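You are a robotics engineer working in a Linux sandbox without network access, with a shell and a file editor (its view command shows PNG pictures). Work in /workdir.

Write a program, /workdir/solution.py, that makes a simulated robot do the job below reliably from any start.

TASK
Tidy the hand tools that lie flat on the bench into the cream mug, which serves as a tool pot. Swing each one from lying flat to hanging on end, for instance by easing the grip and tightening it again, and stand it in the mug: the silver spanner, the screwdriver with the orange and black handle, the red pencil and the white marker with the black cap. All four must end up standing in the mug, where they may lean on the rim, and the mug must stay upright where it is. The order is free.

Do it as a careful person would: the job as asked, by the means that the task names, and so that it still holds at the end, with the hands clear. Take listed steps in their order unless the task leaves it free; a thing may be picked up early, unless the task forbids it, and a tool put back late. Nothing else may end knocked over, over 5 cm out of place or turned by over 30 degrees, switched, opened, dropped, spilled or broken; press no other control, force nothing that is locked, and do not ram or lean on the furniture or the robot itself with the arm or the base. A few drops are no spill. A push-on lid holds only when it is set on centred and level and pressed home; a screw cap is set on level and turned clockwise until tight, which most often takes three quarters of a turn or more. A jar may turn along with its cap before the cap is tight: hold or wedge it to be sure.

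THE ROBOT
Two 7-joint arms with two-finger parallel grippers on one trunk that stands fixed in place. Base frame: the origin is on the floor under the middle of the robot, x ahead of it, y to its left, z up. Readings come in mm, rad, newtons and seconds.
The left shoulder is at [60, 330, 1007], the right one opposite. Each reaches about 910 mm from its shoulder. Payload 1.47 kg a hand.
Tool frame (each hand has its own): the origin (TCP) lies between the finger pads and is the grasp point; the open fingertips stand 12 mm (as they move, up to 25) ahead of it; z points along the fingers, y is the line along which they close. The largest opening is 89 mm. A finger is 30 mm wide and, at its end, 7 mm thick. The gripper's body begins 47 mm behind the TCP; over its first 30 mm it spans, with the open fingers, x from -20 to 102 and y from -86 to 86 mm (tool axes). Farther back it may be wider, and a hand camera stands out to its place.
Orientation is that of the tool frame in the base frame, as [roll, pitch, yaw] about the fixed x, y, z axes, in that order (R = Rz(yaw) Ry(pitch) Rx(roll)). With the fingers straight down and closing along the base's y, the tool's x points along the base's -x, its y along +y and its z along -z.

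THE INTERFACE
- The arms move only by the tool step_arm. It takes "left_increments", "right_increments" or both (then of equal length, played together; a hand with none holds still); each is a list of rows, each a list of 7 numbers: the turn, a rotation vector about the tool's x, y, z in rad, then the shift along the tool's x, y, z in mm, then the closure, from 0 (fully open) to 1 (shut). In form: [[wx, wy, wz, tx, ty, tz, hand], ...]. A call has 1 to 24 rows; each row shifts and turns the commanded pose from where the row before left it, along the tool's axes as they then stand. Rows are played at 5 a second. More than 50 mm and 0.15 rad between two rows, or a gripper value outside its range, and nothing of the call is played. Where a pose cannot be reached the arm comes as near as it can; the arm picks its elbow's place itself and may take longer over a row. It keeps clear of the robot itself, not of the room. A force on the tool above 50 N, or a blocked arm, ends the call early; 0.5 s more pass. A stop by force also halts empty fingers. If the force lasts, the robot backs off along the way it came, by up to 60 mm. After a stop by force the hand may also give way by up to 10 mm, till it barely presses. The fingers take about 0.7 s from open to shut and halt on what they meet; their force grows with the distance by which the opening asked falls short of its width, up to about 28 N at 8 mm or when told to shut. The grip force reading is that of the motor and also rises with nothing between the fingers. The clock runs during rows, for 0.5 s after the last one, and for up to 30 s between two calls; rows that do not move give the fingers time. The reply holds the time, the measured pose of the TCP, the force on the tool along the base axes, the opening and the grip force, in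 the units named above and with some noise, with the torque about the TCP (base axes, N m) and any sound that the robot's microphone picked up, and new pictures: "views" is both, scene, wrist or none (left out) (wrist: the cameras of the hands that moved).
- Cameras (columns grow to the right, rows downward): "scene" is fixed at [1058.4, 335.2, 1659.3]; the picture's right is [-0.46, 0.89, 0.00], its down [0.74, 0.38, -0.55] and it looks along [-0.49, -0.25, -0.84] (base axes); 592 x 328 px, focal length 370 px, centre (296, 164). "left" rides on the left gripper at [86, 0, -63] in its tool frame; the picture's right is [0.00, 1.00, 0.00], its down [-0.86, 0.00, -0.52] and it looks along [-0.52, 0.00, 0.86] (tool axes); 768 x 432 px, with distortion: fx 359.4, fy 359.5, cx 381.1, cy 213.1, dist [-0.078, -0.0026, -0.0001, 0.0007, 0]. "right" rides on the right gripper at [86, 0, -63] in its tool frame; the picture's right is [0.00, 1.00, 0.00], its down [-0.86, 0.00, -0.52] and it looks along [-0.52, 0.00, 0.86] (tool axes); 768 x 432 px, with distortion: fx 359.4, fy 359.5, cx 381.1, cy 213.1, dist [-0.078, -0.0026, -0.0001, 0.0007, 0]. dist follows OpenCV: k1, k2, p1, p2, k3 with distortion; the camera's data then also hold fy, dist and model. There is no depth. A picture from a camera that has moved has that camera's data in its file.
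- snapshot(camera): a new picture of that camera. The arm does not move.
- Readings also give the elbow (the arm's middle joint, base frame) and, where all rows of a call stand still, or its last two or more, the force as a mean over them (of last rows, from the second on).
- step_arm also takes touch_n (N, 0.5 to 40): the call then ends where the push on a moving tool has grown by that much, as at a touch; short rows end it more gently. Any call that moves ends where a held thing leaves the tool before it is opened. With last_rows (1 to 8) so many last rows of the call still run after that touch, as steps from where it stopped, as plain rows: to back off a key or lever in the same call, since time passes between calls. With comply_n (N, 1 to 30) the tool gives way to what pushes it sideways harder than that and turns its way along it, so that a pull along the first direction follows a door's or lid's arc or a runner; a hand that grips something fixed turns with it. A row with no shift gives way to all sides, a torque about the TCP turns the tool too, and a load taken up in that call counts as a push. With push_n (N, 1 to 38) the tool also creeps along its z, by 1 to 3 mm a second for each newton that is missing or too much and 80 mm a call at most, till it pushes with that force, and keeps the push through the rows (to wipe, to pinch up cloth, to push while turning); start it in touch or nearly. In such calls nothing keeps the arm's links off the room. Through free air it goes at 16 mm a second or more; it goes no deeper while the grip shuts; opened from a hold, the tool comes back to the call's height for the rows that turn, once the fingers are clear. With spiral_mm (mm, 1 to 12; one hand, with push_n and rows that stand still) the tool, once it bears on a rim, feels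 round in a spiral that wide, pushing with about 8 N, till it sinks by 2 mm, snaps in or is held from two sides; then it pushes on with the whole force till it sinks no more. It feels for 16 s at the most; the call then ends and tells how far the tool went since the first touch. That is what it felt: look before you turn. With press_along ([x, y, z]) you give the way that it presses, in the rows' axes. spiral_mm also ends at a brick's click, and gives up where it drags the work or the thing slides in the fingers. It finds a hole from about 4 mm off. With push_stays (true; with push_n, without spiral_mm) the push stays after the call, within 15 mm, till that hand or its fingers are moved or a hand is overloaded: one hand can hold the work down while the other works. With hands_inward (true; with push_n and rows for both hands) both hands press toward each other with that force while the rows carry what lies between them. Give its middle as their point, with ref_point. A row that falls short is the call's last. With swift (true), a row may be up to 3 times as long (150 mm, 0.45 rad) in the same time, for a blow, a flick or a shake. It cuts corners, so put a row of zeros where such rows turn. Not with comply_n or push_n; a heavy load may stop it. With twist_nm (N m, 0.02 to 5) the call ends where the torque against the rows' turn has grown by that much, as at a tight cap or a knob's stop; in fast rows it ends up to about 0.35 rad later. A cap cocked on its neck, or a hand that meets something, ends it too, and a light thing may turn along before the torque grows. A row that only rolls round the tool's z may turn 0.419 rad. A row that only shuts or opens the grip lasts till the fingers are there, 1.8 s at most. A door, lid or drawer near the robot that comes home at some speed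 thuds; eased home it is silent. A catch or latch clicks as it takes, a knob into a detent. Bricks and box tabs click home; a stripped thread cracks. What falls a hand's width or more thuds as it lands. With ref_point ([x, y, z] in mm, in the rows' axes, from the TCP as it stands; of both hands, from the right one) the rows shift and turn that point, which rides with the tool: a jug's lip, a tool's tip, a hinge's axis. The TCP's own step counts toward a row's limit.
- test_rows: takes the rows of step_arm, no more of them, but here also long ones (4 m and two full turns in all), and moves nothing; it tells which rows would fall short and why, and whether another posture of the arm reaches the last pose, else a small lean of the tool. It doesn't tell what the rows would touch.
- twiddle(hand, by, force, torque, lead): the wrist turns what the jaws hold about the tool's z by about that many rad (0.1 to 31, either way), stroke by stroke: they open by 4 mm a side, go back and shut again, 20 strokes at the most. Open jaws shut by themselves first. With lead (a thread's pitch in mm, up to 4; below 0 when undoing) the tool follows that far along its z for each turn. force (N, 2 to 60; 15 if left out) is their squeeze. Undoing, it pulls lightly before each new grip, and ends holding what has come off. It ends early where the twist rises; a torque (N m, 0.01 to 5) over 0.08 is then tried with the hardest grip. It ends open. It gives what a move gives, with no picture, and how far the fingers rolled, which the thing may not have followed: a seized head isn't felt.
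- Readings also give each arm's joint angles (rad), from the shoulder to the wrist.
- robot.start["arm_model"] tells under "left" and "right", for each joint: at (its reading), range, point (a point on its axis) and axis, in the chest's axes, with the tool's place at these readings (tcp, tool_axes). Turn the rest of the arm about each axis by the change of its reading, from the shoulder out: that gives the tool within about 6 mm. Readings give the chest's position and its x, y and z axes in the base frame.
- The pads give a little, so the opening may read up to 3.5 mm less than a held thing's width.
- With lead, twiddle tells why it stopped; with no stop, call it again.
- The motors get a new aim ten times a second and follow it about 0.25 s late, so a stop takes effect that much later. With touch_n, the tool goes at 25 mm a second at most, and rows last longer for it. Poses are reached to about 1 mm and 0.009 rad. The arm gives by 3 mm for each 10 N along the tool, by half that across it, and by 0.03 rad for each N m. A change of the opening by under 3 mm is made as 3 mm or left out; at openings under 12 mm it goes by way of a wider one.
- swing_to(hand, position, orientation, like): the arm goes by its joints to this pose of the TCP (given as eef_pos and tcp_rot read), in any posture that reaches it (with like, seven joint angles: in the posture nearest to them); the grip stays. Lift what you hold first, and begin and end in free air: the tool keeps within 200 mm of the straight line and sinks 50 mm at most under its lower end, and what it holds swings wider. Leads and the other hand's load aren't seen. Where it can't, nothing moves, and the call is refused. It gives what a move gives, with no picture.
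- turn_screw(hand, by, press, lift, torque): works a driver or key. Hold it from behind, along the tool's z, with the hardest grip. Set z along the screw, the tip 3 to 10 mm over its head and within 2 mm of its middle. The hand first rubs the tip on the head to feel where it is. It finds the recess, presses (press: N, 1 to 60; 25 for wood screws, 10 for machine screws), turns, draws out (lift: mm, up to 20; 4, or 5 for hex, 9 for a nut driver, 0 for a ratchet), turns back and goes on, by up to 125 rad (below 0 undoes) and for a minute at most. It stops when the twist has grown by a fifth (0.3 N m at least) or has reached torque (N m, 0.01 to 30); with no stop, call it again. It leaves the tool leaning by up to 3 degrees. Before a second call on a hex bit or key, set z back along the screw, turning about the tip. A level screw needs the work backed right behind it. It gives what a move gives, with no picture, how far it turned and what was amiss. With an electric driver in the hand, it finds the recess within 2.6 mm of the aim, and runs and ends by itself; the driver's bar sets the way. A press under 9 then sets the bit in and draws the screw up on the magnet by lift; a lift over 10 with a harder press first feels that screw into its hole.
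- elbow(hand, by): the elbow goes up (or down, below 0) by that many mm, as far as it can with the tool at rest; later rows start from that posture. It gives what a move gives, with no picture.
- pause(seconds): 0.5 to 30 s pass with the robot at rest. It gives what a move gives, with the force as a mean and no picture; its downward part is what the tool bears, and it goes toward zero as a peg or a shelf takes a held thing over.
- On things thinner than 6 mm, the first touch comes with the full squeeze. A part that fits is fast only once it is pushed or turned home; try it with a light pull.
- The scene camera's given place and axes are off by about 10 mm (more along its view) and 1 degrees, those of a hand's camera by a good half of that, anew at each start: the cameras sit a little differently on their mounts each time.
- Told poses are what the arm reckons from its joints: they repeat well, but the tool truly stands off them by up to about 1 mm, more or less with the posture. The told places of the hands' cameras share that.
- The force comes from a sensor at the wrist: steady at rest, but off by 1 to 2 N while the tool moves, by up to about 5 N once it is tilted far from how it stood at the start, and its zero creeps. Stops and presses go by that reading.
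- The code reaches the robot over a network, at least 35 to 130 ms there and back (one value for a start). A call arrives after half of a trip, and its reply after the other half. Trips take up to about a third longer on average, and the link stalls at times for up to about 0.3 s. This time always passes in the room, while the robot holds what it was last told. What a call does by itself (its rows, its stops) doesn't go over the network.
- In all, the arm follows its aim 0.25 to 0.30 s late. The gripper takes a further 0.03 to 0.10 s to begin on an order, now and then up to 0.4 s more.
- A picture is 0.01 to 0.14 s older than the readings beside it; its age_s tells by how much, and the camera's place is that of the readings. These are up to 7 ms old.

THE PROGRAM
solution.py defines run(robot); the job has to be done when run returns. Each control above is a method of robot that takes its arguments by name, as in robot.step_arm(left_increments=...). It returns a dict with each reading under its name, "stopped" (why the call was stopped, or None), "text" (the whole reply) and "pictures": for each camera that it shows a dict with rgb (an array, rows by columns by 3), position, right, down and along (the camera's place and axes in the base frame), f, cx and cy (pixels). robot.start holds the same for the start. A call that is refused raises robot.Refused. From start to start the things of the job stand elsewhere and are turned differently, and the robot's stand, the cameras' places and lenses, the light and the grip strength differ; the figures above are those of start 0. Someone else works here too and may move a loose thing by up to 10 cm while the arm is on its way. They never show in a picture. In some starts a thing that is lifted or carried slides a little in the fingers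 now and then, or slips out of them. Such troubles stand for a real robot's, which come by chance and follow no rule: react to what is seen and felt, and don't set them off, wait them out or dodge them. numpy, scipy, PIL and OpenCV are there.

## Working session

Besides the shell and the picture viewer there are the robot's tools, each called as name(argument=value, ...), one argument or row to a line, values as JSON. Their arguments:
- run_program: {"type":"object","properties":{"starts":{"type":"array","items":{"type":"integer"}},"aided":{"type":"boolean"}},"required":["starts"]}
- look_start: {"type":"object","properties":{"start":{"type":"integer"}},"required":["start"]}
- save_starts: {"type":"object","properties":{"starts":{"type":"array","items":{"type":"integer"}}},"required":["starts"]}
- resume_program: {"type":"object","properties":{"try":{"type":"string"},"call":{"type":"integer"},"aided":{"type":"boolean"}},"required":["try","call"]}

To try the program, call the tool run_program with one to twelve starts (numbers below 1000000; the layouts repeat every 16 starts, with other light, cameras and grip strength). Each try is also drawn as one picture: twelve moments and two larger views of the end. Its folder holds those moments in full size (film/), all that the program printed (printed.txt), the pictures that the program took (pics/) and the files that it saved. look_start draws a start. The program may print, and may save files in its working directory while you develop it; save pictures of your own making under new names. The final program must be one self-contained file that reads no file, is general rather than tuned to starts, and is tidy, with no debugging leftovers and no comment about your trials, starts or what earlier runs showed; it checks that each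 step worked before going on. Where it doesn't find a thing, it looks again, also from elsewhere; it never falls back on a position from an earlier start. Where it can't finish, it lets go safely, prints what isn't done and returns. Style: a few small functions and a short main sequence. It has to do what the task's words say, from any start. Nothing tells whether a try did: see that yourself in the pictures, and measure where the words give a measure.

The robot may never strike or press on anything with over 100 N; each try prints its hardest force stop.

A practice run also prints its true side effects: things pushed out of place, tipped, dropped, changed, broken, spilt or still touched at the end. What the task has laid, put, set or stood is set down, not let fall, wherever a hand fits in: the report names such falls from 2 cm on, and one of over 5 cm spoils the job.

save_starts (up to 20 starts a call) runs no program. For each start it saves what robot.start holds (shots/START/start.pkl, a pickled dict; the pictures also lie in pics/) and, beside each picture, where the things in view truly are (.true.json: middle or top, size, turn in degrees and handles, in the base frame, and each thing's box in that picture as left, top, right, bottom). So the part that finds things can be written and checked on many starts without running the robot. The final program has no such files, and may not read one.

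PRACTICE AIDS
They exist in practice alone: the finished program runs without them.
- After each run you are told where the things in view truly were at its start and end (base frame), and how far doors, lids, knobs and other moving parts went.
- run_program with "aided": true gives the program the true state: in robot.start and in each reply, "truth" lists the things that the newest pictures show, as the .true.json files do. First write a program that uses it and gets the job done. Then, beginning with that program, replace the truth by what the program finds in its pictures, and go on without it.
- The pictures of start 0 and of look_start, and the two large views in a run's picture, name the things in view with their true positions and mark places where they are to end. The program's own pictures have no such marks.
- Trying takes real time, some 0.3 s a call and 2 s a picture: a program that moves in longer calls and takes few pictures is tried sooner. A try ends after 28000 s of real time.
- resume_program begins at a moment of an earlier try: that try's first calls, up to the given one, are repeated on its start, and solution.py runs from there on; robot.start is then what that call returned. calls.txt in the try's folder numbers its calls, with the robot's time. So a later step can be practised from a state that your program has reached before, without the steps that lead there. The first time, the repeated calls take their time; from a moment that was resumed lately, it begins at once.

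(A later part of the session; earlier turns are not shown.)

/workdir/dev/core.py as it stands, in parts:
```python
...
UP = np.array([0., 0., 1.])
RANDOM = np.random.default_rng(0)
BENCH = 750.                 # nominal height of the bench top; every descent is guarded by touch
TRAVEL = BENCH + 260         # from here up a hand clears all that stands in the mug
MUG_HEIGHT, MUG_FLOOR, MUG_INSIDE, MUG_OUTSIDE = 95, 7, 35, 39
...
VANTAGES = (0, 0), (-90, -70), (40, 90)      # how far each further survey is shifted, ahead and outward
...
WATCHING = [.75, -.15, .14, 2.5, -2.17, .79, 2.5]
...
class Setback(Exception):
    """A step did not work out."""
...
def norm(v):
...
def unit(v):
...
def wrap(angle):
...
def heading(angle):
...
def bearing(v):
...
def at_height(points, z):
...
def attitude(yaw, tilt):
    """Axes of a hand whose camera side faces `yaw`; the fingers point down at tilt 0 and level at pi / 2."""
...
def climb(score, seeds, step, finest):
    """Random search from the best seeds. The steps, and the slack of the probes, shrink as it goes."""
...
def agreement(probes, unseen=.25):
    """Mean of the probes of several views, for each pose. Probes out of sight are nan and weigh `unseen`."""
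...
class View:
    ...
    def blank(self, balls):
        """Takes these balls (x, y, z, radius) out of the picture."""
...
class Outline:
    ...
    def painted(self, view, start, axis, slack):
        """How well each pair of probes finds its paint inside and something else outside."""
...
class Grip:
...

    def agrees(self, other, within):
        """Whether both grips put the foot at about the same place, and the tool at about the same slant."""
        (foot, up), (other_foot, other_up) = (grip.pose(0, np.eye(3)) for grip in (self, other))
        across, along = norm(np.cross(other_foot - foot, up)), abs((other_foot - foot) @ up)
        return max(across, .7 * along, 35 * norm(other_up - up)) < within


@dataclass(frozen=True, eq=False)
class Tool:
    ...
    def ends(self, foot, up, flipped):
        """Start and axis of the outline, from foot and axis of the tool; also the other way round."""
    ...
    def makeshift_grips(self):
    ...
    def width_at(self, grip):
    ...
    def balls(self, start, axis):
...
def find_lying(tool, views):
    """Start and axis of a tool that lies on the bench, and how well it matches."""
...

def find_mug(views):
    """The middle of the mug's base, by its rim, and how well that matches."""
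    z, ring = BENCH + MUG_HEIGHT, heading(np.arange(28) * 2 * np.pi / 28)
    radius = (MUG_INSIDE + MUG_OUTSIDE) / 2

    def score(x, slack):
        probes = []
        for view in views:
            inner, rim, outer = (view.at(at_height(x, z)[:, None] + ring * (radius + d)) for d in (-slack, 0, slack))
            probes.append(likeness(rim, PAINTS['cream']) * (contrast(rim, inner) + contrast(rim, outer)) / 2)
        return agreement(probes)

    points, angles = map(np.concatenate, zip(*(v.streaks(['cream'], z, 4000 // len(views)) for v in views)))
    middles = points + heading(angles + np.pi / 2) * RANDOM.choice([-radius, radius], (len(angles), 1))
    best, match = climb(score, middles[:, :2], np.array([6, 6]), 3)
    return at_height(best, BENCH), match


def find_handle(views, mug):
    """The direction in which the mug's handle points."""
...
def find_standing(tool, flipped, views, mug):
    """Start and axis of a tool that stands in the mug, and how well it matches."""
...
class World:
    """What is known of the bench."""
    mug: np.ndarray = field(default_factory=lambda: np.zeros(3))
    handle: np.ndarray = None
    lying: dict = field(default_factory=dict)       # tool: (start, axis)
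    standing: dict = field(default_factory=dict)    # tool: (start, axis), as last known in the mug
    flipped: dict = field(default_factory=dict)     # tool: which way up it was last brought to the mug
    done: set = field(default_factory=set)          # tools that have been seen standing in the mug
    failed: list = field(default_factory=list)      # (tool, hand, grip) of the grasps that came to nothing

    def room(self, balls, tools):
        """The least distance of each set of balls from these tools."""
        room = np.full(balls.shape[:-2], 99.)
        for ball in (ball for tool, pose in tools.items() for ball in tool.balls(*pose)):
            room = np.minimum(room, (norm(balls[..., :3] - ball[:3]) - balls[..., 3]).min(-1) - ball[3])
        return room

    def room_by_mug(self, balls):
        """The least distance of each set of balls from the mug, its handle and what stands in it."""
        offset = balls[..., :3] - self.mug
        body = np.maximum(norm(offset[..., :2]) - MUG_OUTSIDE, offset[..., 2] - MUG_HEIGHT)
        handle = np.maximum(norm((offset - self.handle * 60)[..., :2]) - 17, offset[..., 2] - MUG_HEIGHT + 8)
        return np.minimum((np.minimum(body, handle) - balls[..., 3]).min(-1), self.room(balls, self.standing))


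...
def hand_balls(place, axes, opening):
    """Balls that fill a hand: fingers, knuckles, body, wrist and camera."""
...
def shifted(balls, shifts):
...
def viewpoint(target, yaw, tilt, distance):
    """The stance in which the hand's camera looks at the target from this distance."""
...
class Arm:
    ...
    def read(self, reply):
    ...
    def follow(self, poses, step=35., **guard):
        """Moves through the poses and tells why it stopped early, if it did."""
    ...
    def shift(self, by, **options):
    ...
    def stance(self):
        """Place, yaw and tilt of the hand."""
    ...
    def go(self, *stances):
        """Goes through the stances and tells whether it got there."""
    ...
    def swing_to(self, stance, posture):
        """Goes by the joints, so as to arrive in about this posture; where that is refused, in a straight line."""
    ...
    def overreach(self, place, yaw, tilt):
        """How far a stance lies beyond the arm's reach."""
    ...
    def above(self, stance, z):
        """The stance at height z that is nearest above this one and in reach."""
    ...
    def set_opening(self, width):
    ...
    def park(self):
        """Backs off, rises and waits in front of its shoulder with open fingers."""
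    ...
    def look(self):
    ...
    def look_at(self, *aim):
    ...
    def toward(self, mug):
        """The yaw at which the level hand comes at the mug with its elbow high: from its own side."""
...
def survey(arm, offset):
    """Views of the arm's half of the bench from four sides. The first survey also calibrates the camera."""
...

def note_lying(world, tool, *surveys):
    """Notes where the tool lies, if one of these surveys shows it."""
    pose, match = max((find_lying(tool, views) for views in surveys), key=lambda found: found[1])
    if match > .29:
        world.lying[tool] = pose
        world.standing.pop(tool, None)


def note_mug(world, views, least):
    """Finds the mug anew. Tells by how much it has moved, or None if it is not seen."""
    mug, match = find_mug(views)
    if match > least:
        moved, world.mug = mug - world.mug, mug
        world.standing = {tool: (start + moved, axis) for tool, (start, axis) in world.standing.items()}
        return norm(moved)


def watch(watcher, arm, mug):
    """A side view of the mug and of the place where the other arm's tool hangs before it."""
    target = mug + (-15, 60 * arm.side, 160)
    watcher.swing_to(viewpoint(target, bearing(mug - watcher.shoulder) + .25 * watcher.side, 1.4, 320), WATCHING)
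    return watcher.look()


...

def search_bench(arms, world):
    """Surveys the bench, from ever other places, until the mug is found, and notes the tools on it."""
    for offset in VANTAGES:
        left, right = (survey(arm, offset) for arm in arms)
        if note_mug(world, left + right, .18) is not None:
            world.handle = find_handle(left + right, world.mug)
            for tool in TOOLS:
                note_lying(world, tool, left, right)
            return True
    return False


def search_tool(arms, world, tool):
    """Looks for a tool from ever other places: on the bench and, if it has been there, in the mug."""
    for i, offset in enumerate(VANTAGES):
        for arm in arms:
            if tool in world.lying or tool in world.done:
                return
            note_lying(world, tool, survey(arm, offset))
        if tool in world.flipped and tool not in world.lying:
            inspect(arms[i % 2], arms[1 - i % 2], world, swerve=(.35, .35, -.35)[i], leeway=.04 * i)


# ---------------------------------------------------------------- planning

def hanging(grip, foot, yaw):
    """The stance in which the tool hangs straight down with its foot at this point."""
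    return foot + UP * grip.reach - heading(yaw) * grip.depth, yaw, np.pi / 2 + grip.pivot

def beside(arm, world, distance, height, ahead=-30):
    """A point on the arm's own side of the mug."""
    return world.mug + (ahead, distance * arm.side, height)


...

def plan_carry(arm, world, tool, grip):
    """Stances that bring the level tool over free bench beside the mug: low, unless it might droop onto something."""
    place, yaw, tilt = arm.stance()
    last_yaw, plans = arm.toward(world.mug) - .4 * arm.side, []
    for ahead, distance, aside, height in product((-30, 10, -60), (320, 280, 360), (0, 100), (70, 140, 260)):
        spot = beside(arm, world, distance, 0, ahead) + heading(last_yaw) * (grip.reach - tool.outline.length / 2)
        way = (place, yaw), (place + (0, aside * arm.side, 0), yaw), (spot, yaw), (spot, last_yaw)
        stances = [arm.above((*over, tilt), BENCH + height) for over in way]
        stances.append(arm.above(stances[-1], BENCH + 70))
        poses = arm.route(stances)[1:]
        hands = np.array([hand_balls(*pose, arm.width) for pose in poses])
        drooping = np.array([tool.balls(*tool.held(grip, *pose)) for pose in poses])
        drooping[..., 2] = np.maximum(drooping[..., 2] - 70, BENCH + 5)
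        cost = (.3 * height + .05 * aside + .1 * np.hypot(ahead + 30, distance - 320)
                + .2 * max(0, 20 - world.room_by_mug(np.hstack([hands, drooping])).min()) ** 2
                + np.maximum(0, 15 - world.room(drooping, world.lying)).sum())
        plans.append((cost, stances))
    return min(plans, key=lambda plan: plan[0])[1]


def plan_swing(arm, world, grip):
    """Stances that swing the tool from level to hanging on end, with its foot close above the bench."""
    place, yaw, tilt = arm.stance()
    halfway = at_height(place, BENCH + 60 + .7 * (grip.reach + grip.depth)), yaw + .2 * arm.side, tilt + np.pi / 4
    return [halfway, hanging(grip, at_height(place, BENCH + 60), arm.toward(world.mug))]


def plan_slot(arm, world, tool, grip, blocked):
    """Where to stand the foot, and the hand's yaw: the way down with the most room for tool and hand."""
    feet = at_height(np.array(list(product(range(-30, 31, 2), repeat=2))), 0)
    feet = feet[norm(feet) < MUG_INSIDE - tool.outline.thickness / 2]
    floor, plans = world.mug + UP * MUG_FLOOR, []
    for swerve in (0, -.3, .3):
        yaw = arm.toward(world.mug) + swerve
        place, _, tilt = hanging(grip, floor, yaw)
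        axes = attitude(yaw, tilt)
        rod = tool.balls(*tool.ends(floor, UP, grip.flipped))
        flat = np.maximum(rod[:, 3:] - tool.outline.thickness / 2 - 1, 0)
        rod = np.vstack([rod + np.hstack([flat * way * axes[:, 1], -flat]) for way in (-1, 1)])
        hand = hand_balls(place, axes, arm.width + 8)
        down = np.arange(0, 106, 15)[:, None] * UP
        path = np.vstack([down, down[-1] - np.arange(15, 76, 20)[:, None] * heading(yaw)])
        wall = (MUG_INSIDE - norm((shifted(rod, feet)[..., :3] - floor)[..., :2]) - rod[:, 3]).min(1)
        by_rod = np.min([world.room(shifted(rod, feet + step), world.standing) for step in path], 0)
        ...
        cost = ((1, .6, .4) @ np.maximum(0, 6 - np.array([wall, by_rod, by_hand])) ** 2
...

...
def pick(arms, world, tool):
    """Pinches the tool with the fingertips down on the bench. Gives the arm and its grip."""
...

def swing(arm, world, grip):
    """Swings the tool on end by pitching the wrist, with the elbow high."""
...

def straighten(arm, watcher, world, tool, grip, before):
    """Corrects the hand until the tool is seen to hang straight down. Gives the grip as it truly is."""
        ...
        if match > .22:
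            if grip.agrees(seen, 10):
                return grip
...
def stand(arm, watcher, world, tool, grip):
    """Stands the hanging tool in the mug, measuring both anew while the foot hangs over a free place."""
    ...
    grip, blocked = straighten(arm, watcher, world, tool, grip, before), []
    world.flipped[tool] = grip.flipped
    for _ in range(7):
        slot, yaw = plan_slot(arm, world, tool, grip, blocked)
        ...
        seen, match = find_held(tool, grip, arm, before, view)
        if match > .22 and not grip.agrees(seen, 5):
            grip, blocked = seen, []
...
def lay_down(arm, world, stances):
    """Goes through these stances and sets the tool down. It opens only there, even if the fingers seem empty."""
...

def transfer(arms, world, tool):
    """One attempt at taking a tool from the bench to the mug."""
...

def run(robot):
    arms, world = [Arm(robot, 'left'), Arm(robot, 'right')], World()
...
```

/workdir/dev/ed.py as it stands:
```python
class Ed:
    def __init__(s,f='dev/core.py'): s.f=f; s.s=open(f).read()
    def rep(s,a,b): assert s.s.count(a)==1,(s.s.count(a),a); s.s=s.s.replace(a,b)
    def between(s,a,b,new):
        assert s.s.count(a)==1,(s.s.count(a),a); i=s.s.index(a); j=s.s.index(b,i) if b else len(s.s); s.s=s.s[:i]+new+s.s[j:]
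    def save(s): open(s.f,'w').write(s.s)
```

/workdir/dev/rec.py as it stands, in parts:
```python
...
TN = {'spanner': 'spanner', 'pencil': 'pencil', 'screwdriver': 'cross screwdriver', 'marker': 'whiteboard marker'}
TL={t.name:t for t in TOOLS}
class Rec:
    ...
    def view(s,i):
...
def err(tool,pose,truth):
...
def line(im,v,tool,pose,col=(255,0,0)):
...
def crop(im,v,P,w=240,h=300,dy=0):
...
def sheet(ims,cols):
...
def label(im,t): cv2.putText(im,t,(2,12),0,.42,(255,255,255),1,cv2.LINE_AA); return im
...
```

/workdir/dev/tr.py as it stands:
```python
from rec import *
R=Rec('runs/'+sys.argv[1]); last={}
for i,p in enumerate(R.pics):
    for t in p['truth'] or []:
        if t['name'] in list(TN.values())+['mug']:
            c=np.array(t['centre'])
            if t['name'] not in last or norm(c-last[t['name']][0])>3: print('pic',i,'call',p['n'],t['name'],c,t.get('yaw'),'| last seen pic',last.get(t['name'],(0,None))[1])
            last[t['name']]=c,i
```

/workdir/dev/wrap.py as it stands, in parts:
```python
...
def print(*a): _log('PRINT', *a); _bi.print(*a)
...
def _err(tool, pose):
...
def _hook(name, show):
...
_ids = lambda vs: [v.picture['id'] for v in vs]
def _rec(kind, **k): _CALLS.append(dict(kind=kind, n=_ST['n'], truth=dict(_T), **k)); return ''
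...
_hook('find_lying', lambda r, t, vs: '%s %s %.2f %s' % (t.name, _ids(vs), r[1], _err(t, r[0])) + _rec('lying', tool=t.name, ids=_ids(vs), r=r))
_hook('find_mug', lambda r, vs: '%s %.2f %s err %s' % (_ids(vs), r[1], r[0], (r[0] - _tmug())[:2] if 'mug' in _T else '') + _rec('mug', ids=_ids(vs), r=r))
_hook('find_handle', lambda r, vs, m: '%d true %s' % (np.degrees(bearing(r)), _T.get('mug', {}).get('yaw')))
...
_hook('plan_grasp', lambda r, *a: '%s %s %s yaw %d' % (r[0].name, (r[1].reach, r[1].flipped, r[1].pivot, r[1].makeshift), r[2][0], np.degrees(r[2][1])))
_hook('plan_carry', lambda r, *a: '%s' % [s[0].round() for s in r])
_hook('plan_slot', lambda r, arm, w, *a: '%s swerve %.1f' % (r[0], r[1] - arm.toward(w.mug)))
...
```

```bash
cd /workdir; for s in 74 79; do echo == $s; grep -v '      ' runs/020_start$s/log.txt | cut -c1-150 | grep -E 'find_held|find_standing|lower|plan_slot|SHORT|REFUSED|PRINT' | sed 's/array//g; s/ ([0-9.]*s)//' | { [ $s = 74 ] && sed -n '5,26p' || grep -A26 -m1 'find_standing pencil'; }; done; cat > dev/crops.py <<'E'
from rec import *
ims=[]
for a in sys.argv[1:]:
    run,ids=a.split(':'); R=Rec('runs/'+run); mug=[c for c in R.calls if c['kind']=='mug'][0]['r'][0]
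    for i in ids.split(','):
        v=R.view(int(i)); ims.append(label(cv2.resize(crop(v.picture['rgb'][...,::-1].copy(),v,mug+UP*125,220,260),None,fx=1.3,fy=1.3,interpolation=cv2.INTER_CUBIC),'%s #%s'%(run,i)))
sheet(ims,min(6,len(ims)))
E
```

```text
== 74
 59  119.8 find_standing marker [12, 13, 14] 0.57 mid [663. 186. 837.] ax [  6.   4. 100.] err [-1.3 -2.5  3. ]
 68  136.2 PRINT screwdriver: the fingers do not hold it
101  199.5 find_held screwdriver [21, 22] 0.47 reach 143 pivot -8 depth 18 mid [617.  23. 969.] ax [  1.   5. 100.] err [ 4.5 -1.6 -0.5]
101  199.5 plan_slot [ -8. -12.   0.] swerve 0.0
103  202.7 find_held screwdriver [21, 23] 0.47 reach 143 pivot -9 depth 18 mid [639. 177. 965.] ax [ -0.   5. 100.] err [3.5 0.3 0. ]
105  210.9 lower True foot [-0.3 -0.4 -3.2]
119  229.1 find_standing marker [24, 25, 26] 0.50 mid [666. 188. 837.] ax [  3.  -1. 100.] err [-0.4 -1.2  2.2]
119  229.1 find_standing screwdriver [24, 25, 26] 0.33 mid [645. 205. 850.] ax [ 7. 41. 91.] err [ 2.3 -0.9 -2.6]
135  263.1 find_held pencil [28, 29] 0.59 reach 146 pivot 0 depth 23 mid [616. 347. 952.] ax [  -0.    1. -100.] err [-0.2 -1.  -0.8]
135  263.1 plan_slot [-26.   6.   0.] swerve 0.0
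137  267.6 find_held pencil [28, 30] 0.51 reach 144 pivot -0 depth 22 mid [618. 187. 953.] ax [  -0.   -1. -100.] err [ 0.2 -0.3  1.6]
139  275.8 lower True foot [ 1.3  0.4 -2.3]
153  295.5 find_standing marker [31, 32, 33] 0.42 mid [668. 186. 837.] ax [  5.   4. 100.] err [ 1.7 -3.1  2.1]
153  295.5 find_standing screwdriver [31, 32, 33] 0.29 mid [646. 206. 849.] ax [12. 43. 89.] err [ 2.7  0.1 -4.2]
153  295.5 find_standing pencil [31, 32, 33] 0.66 mid [629. 159. 836.] ax [ -1.  43. -91.] err [ 2.5 -2.   2.2]
172  335.2 PRINT spanner: it has slipped
203  385.9 find_held spanner [40, 41] 0.36 reach 126 pivot -0 depth 20 mid [614. 348. 952.] ax [ -0.   0. 100.] err [-0.1  1.  -2.8]
203  385.9 plan_slot [-20.  16.   0.] swerve 0.3
205  391.4 find_held spanner [40, 42] 0.24 reach 120 pivot -1 depth 18 mid [623. 199. 957.] ax [ -1.   1. 100.] err [-1.5  2.7  4. ]
207  398.2 lower True foot [-0.5 -0.5 10.8]
221  416.1 find_standing marker [43, 44, 45] 0.37 mid [670. 184. 837.] ax [  3.   5. 100.] err [ 0.1 -3.6  2.1]
221  416.1 find_standing screwdriver [43, 44, 45] 0.28 mid [649. 207. 849.] ax [ 3. 45. 89.] err [ 4.1  1.5 -2.2]
== 79
128  247.4 find_standing pencil [27, 28, 29] 0.59 mid [628. -45. 837.] ax [-11. -39.  91.] err [-1.5  0.2  0.8]
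143  277.1 find_held spanner [31, 32] 0.27 reach 129 pivot -2 depth 7 mid [625. 142. 949.] ax [ -0.   4. 100.] err [0.3 2.9 0.4]
143  277.1 plan_slot [ 0. 22.  0.] swerve -0.3
145  282.5 find_held spanner [31, 33] 0.34 reach 132 pivot -3 depth 8 mid [659.  -6. 944.] ax [  0.   6. 100.] err [ 1.5  0.5 -2.7]
145  282.5 plan_slot [ 0. 22.  0.] swerve -0.3
147  287.2 find_held spanner [31, 34] 0.32 reach 123 pivot -3 depth 8 mid [658. -14. 959.] ax [ -0.  -1. 100.] err [1.1 0.6 5.7]
147  287.2 plan_slot [ 0. 22.  0.] swerve -0.3
149  291.6 find_held spanner [31, 35] 0.31 reach 132 pivot -3 depth 8 mid [657. -15. 941.] ax [  1.   0. 100.] err [ 1.4  0.5 -2.7]
149  291.6 plan_slot [ 0. 22.  0.] swerve -0.3
151  295.7 find_held spanner [31, 36] 0.32 reach 123 pivot -3 depth 8 mid [657. -16. 959.] ax [ -0.   0. 100.] err [1.4 0.2 7. ]
151  295.7 plan_slot [ 0. 22.  0.] swerve -0.3
153  300.1 find_held spanner [31, 37] 0.31 reach 132 pivot -3 depth 8 mid [659. -14. 941.] ax [ -0.   0. 100.] err [ 1.   0.9 -2.2]
153  300.1 plan_slot [ 0. 22.  0.] swerve -0.3
155  304.4 find_held spanner [31, 38] 0.32 reach 123 pivot -3 depth 8 mid [657. -15. 959.] ax [ -0.  -1. 100.] err [1.  0.7 6.6]
155  304.4 plan_slot [ 0. 22.  0.] swerve -0.3
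157  308.5 find_held spanner [31, 39] 0.32 reach 133 pivot -3 depth 8 mid [658. -15. 940.] ax [  0.   1. 100.] err [ 0.5  1.2 -3.7]
164  322.7 PRINT spanner: it does not go down in the mug
195  380.3 find_held spanner [45, 46] 0.34 reach 126 pivot 0 depth 20 mid [627. 128. 952.] ax [  1.  -0. 100.] err [ 0.2  1.3 -1.5]
195  380.3 plan_slot [ 0. 22.  0.] swerve -0.3
197  386.0 find_held spanner [45, 47] 0.33 reach 123 pivot -1 depth 19 mid [658. -17. 954.] ax [  0.   1. 100.] err [0.7 1.  5.7]
199  394.3 lower True foot [0.7 0.6 2.1]
213  413.5 find_standing marker [48, 49, 50] 0.33 mid [678. -45. 837.] ax [  6.  -3. 100.] err [-0.3 -4.   3.1]
213  413.5 find_standing screwdriver [48, 49, 50] 0.24 mid [646. -51. 860.] ax [  1.   5. 100.] err [-1.  -2.7  1.6]
213  413.5 find_standing pencil [48, 49, 50] 0.54 mid [627. -44. 837.] ax [-11. -40.  91.] err [-2.   0.9  0.7]
213  413.5 find_standing spanner [48, 49, 50] 0.37 mid [649.  -4. 844.] ax [-5. 13. 99.] err [-1.5  1.5  1.2]
213  413.5 PRINT All four tools stand in the mug.
```

```bash
cd /workdir; python3 dev/crops.py 020_start72:13,14,40,42,45,48,63,64,65,100,101,102; python3 dev/tr.py 020_start72 | grep -E 'mug|marker' | head -20
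```

```text
pic 0 call 5 mug [688.  15. 797.] -21.0 | last seen pic None
pic 0 call 5 whiteboard marker [ 677. -276.  759.] -90.0 | last seen pic None
pic 9 call 40 whiteboard marker [ 632. -244.  894.] 36.0 | last seen pic 8
pic 10 call 42 whiteboard marker [ 642. -139.  948.] 35.0 | last seen pic 9
pic 11 call 44 whiteboard marker [688.  33. 947.] 35.0 | last seen pic 10
pic 12 call 52 whiteboard marker [692.  34. 834.] 35.0 | last seen pic 11
pic 17 call 88 whiteboard marker [655.  11. 830.] 24.0 | last seen pic 16
pic 44 call 209 mug [684.  21. 797.] -8.0 | last seen pic 43
pic 44 call 209 whiteboard marker [648.   8. 834.] 47.0 | last seen pic 43
pic 47 call 217 whiteboard marker [644.  26. 833.] 26.0 | last seen pic 46
pic 48 call 221 whiteboard marker [651.  34. 830.] 44.0 | last seen pic 47
pic 49 call 237 whiteboard marker [653.  32. 828.] 42.0 | last seen pic 48
pic 93 call 395 whiteboard marker [657.  37. 828.] 46.0 | last seen pic 92
pic 100 call 429 whiteboard marker [653.  34. 828.] 45.0 | last seen pic 99
```

View /workdir/tmp/a.png

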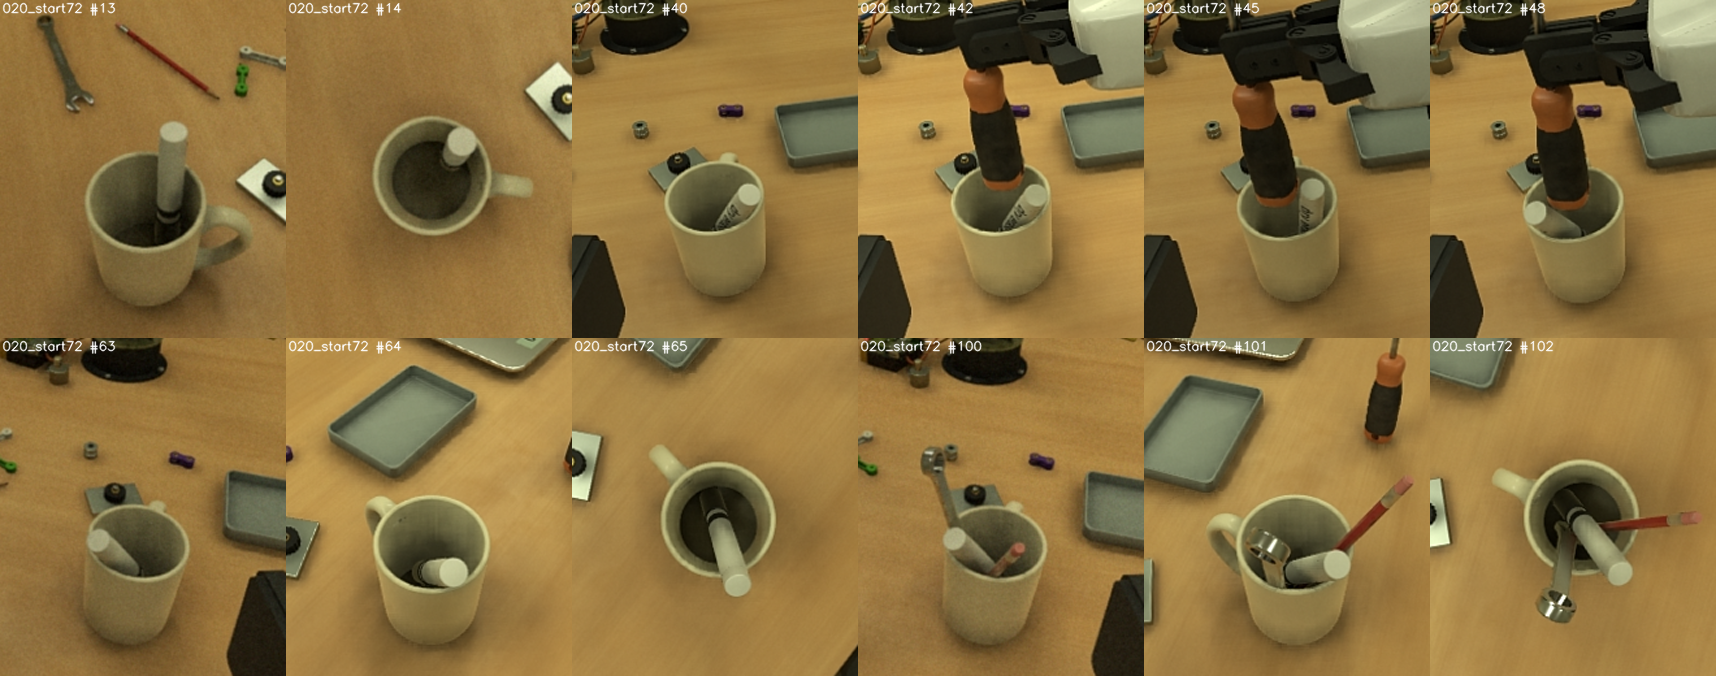

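```bash
cd /workdir; cp dev/core.py dev/core_v5.py; python3 - <<'E'
import sys; sys.path.insert(0,'dev')
from ed import Ed
e=Ed()
e.between('    def agrees(self','@dataclass(frozen=True, eq=False)','''    def agrees(self, other, across, along):
        """Whether both grips put the foot at about the same place, and the tool at about the same slant."""
        (foot, up), (other_foot, other_up) = (grip.pose(0, np.eye(3)) for grip in (self, other))
        return (max(norm(np.cross(other_foot - foot, up)), 35 * norm(other_up - up)) < across
                and abs((other_foot - foot) @ up) < along)


''')
e.rep('grip.agrees(seen, 10)','grip.agrees(seen, 10, 14)')
e.rep('''def find_mug(views):''','''def find_propped(tool, flipped, views, mug):
    """Start and axis of a tool that has landed on its foot, upright or leant on the mug, and how well it matches."""
    outline = tool.upright or tool.outline

    def pose(x):
        return tool.ends(mug + at_height(x, 0), unit(at_height(x[..., 2:], MUG_HEIGHT)), flipped)

    def score(x, slack):
        return agreement([outline.painted(view, *pose(x), slack) for view in views], 1 / len(views))

    feet = RANDOM.uniform((-200, -450), (100, 450), (16000, 2))
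    gaps = norm(feet)[:, None] - MUG_OUTSIDE - outline.thickness / 2
    leant = np.hstack([feet, -unit(feet) * gaps])[abs(gaps[:, 0] - 60) < 60]
    upright = np.hstack([feet, 0 * feet])[(gaps[:, 0] > 0) & (outline.thickness > 15)]
    best, match = climb(score, np.vstack([leant, upright]), np.array([6, 6, 6, 6]), 2.5)
    return pose(best), match


def find_mug(views):''')
e.rep('''    lying: dict = field(default_factory=dict)       # tool: (start, axis)
''','''    lying: dict = field(default_factory=dict)       # tool: (start, axis) on the bench, mostly flat
''')
e.rep("# tool: which way up it was last brought to the mug","# tool: which way up it was last swung")
e.rep('''    def room(self, balls, tools):''','''    def misses(self, tool):
        return tool not in self.lying and tool not in self.done

    def room(self, balls, tools):''')
e.between('def note_lying','def note_mug','''def note_lying(world, tool, *finds):
    """Notes where the tool is on the bench, if one of these finds is good enough."""
    pose, match = max(finds, key=lambda found: found[1])
    if match > .29:
        world.lying[tool] = pose
        world.standing.pop(tool, None)


''')
e.between('def watch(','def search_bench','''def note_standing(world, views, leeway=0.):
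    """Notes which tools stand in the mug, and how.

    A tool that was felt to reach the bottom gets the leeway; one that was lost on the way must match all the better.
    """
    for tool in (tool for tool in TOOLS if tool in world.flipped and tool not in world.lying):
        pose, match = find_standing(tool, world.flipped[tool], views, world.mug)
        if match > tool.sure + (-leeway if tool in world.standing else .04):
            world.standing[tool] = pose
            world.done.add(tool)
            for view in views:
                view.blank(tool.balls(*pose))
        elif match < .13:
            world.done.discard(tool)


def watch(watcher, arm, mug):
    """A side view of the mug and of the place where the other arm's tool hangs before it."""
    target = mug + (-15, 60 * arm.side, 160)
    watcher.swing_to(viewpoint(target, bearing(mug - watcher.shoulder) + .25 * watcher.side, 1.4, 320), WATCHING)
    return watcher.look()


def inspect(arm, watcher, world, swerve=0., leeway=0.):
    """Looks at the mug and at what stands in it from three sides."""
    views = [watch(watcher, arm, world.mug)]
    watcher.park()
    views += [arm.look_at(world.mug + UP * 125, arm.toward(world.mug) + swerve, tilt, 280) for tilt in (1.2, .6)]
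    arm.park()
    if note_mug(world, views, .25) is None:
        raise Setback('the mug is not where it was')
    world.handle = find_handle(views, world.mug)
    note_standing(world, views, leeway)


''')
e.rep("note_lying(world, tool, left, right)","note_lying(world, tool, find_lying(tool, left), find_lying(tool, right))")
e.between('def search_tool','# ---------------------------------------------------------------- planning','''def search_tool(arms, world, tool):
    """Looks for a missing tool from ever other places. Once swung, it may also be in the mug or on its foot."""
    swung = tool in world.flipped
    for i, offset in enumerate(VANTAGES):
        if swung and world.misses(tool):
            inspect(arms[i % 2], arms[1 - i % 2], world, swerve=(.35, .35, -.35)[i], leeway=.04 * i)
        surveys = []
        for arm in (arm for arm in arms if world.misses(tool)):
            surveys.append(survey(arm, offset))
            note_lying(world, tool, find_lying(tool, surveys[-1]))
        if swung and world.misses(tool):
            note_lying(world, tool, *(find_propped(tool, world.flipped[tool], views, world.mug) for views in surveys))


''')
e.rep('def beside(arm, world, distance, height, ahead=-30):','def beside(arm, world, distance, height, ahead=-10):')
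e.rep('''def plan_carry(arm, world, tool, grip):''','''def plan_side_grasp(arms, world, tool):
    """The arm, grip and stance with the most room for a tool that stands on its foot."""
    plans = []
    for arm, grip, swerve in product(arms, tool.grips + tool.makeshift_grips(), np.linspace(-1.2, 1.2, 13)):
        foot, up = tool.ends(*world.lying[tool], grip.flipped)
        yaw = arm.toward(foot) + swerve
        tilt = np.arctan2(up[2], up @ heading(yaw)) + grip.pivot
        axes = attitude(yaw, tilt)
        place = foot + up * grip.reach - axes[:, 2] * 12
        hand = shifted(hand_balls(place, axes, tool.width_at(grip) + 24), np.arange(0, -90, -20)[:, None] * axes[:, 2])
        room = min(world.room_by_mug(hand).min(), (hand[..., 2] - hand[..., 3]).min() - BENCH)
        cost = (.3 * grip.cost + .3 * max(0, 20 - room) ** 2 + 400 * abs(up @ axes[:, 1]) + 20 * abs(swerve)
                + 25 * world.failed.count((tool, arm.name, grip)) + 80 * ((foot - world.mug)[1] * arm.side < 0))
        if room > 0 and 0 < tilt < 1.7 and grip.pivot <= 0 and arm.overreach(place, yaw, tilt) < 0:
            plans.append((cost, arm, replace(grip, depth=12), (place, yaw, tilt)))
    if not plans:
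        raise Setback('there is no room for a hand')
    return min(plans, key=lambda plan: plan[0])[1:]


def plan_carry(arm, world, tool, grip):''')
e.rep('''    place, yaw, tilt = arm.stance()
    last_yaw, plans''','''    place, yaw, _ = arm.stance()
    last_yaw, plans''')
e.rep("product((-30, 10, -60), (320","product((0, 25, -40), (320")
e.rep("arm.above((*over, tilt), BENCH + height)","arm.above((*over, grip.pivot), BENCH + height)")
e.rep("np.hypot(ahead + 30, distance - 320)","np.hypot(ahead, distance - 320)")
e.between('def plan_swing','def plan_slot','''def plan_swing(arm, world, grip, level):
    """Stances that swing the tool from the level stance to hanging on end, with its foot close above the bench."""
    place, yaw, tilt = level
    halfway = at_height(place, BENCH + 60 + .7 * (grip.reach + grip.depth)), yaw + .2 * arm.side, tilt + np.pi / 4
    return [halfway, hanging(grip, at_height(place, BENCH + 40), arm.toward(world.mug))]


def plan_return(arm, world, tool, grip, level):
    """Stances that swing the tool back to the level stance, however far it has slid in the fingers."""
    return plan_swing(arm, world, replace(grip, reach=tool.outline.length), level)[::-1] + [level]


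''')
e.between('def swing(arm','def straighten','''def swing(arm, world, grip, level):
    """Swings the tool on end by pitching the wrist, with the elbow high."""
    arm.read(arm.robot.elbow(hand=arm.name, by=200))
    if not arm.go(*plan_swing(arm, world, grip, level)):
        raise Setback('the wrist does not swing it on end')


''')
e.rep('''    world.flipped[tool] = grip.flipped
    for _ in range(7):''','''    for i in range(8):''')
e.rep('grip.agrees(seen, 5)','grip.agrees(seen, 5, 7 + 2 * i)')
e.between('def transfer','def run(','''def lay_flat(arms, world, tool):
    """Takes a tool that stands on its foot from the side, and lays it on free bench."""
    arm, grip, (place, yaw, tilt) = plan_side_grasp(arms, world, tool)
    world.failed.append((tool, arm.name, replace(grip, depth=0.)))
    before = place - attitude(yaw, tilt)[:, 2] * 70, yaw, tilt
    arm.set_opening(tool.width_at(grip) + 24)
    if not arm.go(arm.above(before, TRAVEL + 60), before):
        raise Setback('the hand does not get to it')
    arm.follow([(place, attitude(yaw, tilt))], 5, touch_n=3)
    arm.set_opening(0)
    arm.shift(UP * 40, step=10)
    del world.lying[tool]
    lay_down(arm, world, plan_return(arm, world, tool, grip, plan_carry(arm, world, tool, grip)[-1]))
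    raise Setback('it had landed on its foot and is taken anew')


def transfer(arms, world, tool):
    """One attempt at taking a tool from the bench to the mug."""
    arm, grip = pick(arms, world, tool)
    watcher, way_to_spot = arms[1 - arms.index(arm)], plan_carry(arm, world, tool, grip)
    spot = way_to_spot[-1]
    try:
        if not arm.go(*way_to_spot):
            raise Setback('the hand does not get to a free spot')
        way_to_spot = [spot]
        if grip.makeshift:
            raise Setback('it is first moved to where the hand has room')
        way_to_spot, world.flipped[tool] = plan_return(arm, world, tool, grip, spot), grip.flipped
        swing(arm, world, grip, spot)
        stand(arm, watcher, world, tool, grip)
    finally:
        if arm.held_width:
            lay_down(arm, world, way_to_spot)
    inspect(arm, watcher, world)


def tidy(arms, world, tool):
    """Tries until the tool stands in the mug, or is not to be found."""
    for _ in range(9):
        try:
            search_tool(arms, world, tool)
            if tool not in world.lying:
                return
            _, axis = world.lying[tool]
            (lay_flat if axis[2] else transfer)(arms, world, tool)
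        except (Setback, arms[0].robot.Refused) as trouble:
            print(f'{tool.name}: {trouble}')
            world.lying.pop(tool, None)
            for arm in sorted(arms, key=lambda arm: arm.place[2]):
                arm.park()


''')
e.save()
w=Ed('dev/wrap.py')
w.rep("_hook('find_mug',","""_hook('find_propped', lambda r, t, f, vs, m: '%s %s %.2f %s' % (t.name, _ids(vs), r[1], _err(t, r[0])) + _rec('propped', tool=t.name, ids=_ids(vs), r=r))
_hook('plan_side_grasp', lambda r, *a: '%s %s %s yaw %d tilt %d' % (r[0].name, (r[1].reach, r[1].flipped, r[1].pivot, r[1].makeshift), r[2][0], np.degrees(r[2][1]), np.degrees(r[2][2])))
_hook('find_mug',""")
w.rep("'%s' % [s[0].round() for s in r])","'%s h %d' % (r[-1][0].round(), r[0][0][2]))")
w.save()
E
awk 'length>120' dev/core.py; cat > dev/t20.py <<'E'
# find_propped on recorded surveys: present (upright screwdriver) and absent
from rec import *
from multiprocessing import Pool
def job(a):
    run,n=a; R=Rec(run); out=[]; seen=set()
    mug=[c for c in R.calls if c['kind']=='mug'][0]['r'][0]
    cs=[c for c in R.calls if c['kind']=='lying' and len(c['ids'])==4 and c['r'][1]<.29 and c['n']>30][-n:]
    for c in cs:
        vs=[R.view(i) for i in c['ids']]; s=''
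        for t in TOOLS:
            t0=time.time(); pose,m=find_propped(t,False,vs,mug); s+=' %s %.2f'%(t.name[:3],m)
            if m>.27: s+=' foot %s ax %s err %s'%((pose[0]-mug)[:2].round(),(pose[1]*100).round(),err(t,pose,c['truth']).round())
        out.append('%s %s %s (%.1fs)'%(R.name,c['ids'][0],s,time.time()-t0))
    return out
if __name__=='__main__':
    for o in Pool(2).map(job,[('runs/019_start64',6),('runs/020_start72',6),('runs/020_start76',3),('runs/018_start57',2),('runs/020_start70',2),('runs/017_start42',2)]): print('\n'.join(o))
E
OMP_NUM_THREADS=1 timeout 570 python3 dev/t20.py
```

```text
019_start64 51  mar 0.18 scr 0.14 pen 0.28 foot [  -9. -151.] ax [ 1. 69. 72.] err [ -75. -401.   59.] spa 0.18 (0.5s)
019_start64 55  mar 0.27 foot [23. 57.] ax [ -8. -51.  86.] err [ -4.  14. -15.] scr 0.20 pen 0.10 spa 0.20 (0.5s)
019_start64 87  mar 0.26 scr 0.20 pen 0.50 foot [ 32. -54.] ax [-17.  30.  94.] err [ 5. -3.  0.] spa 0.23 (0.5s)
019_start64 91  mar 0.19 scr 0.22 pen 0.15 spa 0.22 (0.5s)
019_start64 98  mar 0.22 scr 0.20 pen 0.39 foot [ 94. -77.] ax [-37.  11.  92.] err [ 49. -43.  -1.] spa 0.21 (0.5s)
019_start64 102  mar 0.25 scr 0.20 pen 0.14 spa 0.19 (0.5s)
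020_start72 103  mar 0.17 scr 0.19 pen 0.32 foot [-37. -47.] ax [-9. 30. 95.] err [-13. -21.  -1.] spa 0.16 (0.5s)
020_start72 107  mar 0.15 scr 0.23 pen 0.28 foot [-75.  34.] ax [ 24. -32.  92.] err [-22.   5.  -4.] spa 0.18 (0.5s)
020_start72 114  mar 0.19 scr 0.21 pen 0.13 spa 0.22 (0.5s)
020_start72 118  mar 0.20 scr 0.25 pen 0.08 spa 0.23 (0.5s)
020_start72 125  mar 0.19 scr 0.08 pen 0.20 spa 0.14 (0.5s)
020_start72 129  mar 0.17 scr 0.22 pen 0.32 foot [-103.   94.] ax [ 47. -64.  61.] err [-29.  38. -31.] spa 0.23 (0.5s)
020_start76 88  mar 0.21 scr 0.12 pen 0.23 spa 0.24 (0.5s)
020_start76 92  mar 0.24 scr 0.15 pen 0.41 foot [-35. -28.] ax [  2.   5. 100.] err [ -5. -13.  -4.] spa 0.36 foot [-66. -99.] ax [33. 59. 74.] err [ 211. -370.  811.] (0.5s)
020_start76 96  mar 0.23 scr 0.12 pen 0.35 foot [-118.   93.] ax [ 49. -61.  62.] err [-46.  51. -37.] spa 0.33 foot [-69.  58.] ax [ 32. -50.  80.] err [ 208. -310.  816.] (0.5s)
018_start57 108  mar 0.21 scr 0.24 pen 0.53 foot [-23. -28.] ax [ -3.  -4. 100.] err [  0. -11.   1.] spa 0.35 foot [-15. -94.] ax [-3. 56. 83.] err [-42. -38.  -9.] (0.5s)
018_start57 112  mar 0.11 scr 0.09 pen 0.31 foot [  8. 131.] ax [-15. -73.  67.] err [ 21.  87. -27.] spa 0.32 foot [-23. 103.] ax [  1. -70.  72.] err [-47.  48. -19.] (0.5s)
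020_start70 22  mar 0.12 scr 0.17 pen 0.15 spa 0.23 (0.4s)
017_start42 91  mar 0.35 foot [106. -19.] ax [ -6.   7. 100.] err [ 80. -11.  -4.] scr 0.11 pen 0.38 foot [-117.  -96.] ax [51. 49. 71.] err [-46. -53. -22.] spa 0.31 foot [-59. -45.] ax [28. 27. 92.] err [-28. -54.  -8.] (0.5s)
017_start42 95  mar 0.15 scr 0.09 pen 0.04 spa 0.12 (0.5s)
```

```bash
cd /workdir; cat > dev/t21.py <<'E'
from rec import *
ims=[]; t=TL['screwdriver']
for run,ids in (('019_start64',(33,34,35,36,37,38,39)),('020_start72',(70,71,72,73,74,75,76))):
    R=Rec('runs/'+run); c=[c for c in R.calls if c['kind']=='standing'][-1]; foot=at_height(np.array(c['truth'][TN[t.name]]['centre']),BENCH)
    for i in ids:
        v=R.view(i); im=v.picture['rgb'][...,::-1].copy(); line(im,v,t,(foot,UP))
        feet=foot+at_height(RANDOM.uniform(-5,5,(300,2)),0); p=t.upright.painted(v,feet,np.tile(UP,(300,1)),3); a=agreement([p],.25); k=np.nanargmax(a)
        print(run,i,'%.2f'%a[k],' '.join('%2.0f'%(10*x) if x==x else ' -' for x in p[k]))
        ims.append(label(crop(im,v,foot+UP*90,240,260),'#%d %.2f'%(i,a[k])))
print(t.upright.place[::2,0].round(),t.upright.way[::2,0])
sheet(ims,7)
E
python3 dev/t21.py
```

```text
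019_start64 33 0.18  0  0  7  0  0  2  5  5  0  0  0 10  0  4  0  2  2  -  -  -  -  -  -  0  -  -  -  -
019_start64 34 0.28  0  0  0  0  2  0  8  0  0  0  0  0  6  8  0  1  3  3  9 10  4  4  2  9  0  8  0  0
019_start64 35 0.14  0  0  8  0  8  -  -  -  0  -  -  -  -  -  -  -  -  -  -  -  -  -  -  -  -  -  -  -
019_start64 36 0.29  0  0  4  3  7  5  1  0  0  0  0  9  8  8 10  1  0  0  6  3  3  3  4  0  4  1  0  0
019_start64 37 0.30  -  -  8  9  -  -  -  -  0  -  -  -  -  -  -  -  -  -  3  5  5  5  4  -  8  1  0  0
019_start64 38 0.33  0  0  0  0  0  0  0  0  0  7  0 10  9  8 10  2  8  3  4  3  3  3  3  0  4  8  0 10
019_start64 39 0.23  0  0  0  0  4  2  0  0  1  0  0  7  8  8 10  1  0  0  7  2  2  2  3  0  4  2  0  0
020_start72 70 0.37  0  0  7  9  2  9  9  4  2  0  0 10  9  8  9  1  0  0  3  2  3  3  3  0 10  0  0  0
020_start72 71 0.30  0  0  7  0  8  8  5  2  0  0  0  6  9  7  9  2  0  2  3  3  4  3  4  0  2  0  0  0
020_start72 72 0.00  -  -  -  -  -  -  -  -  -  -  -  -  -  -  -  -  -  -  -  -  -  -  -  -  -  -  -  -
020_start72 73 0.29  0  0  8  0  9  8  0  5  2  0  0  0  9  9  0  2  3  4  3  3  3  -  -  0  -  -  -  -
020_start72 74 0.39  -  -  -  -  -  -  -  5  - 10  0 10  9  8 10  2  3  3  3  5  4  3  4  0  8  0  0  0
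020_start72 75 0.00  -  -  -  -  -  -  -  -  -  -  -  -  -  -  -  -  -  -  -  -  -  -  -  -  -  -  -  -
020_start72 76 0.31  0  0  7  5  7  6  5  -  9  -  -  -  -  -  -  -  -  -  -  -  -  -  -  -  -  -  -  -
[  4.  14.   0.  18.  23.  34.  44.  55.  18.  65.  76.  81.  88. 100.  81. 107. 113. 125. 137. 150. 162. 174. 186. 107. 192. 199. 192. 206.] [ 0.  0. -1.  1.  0.  0.  0.  0. -1.  0.  0.  1.  0.  0. -1.  1.  0.  0.  0.  0.  0.  0.  0. -1.  1.  0. -1.  1.]
```

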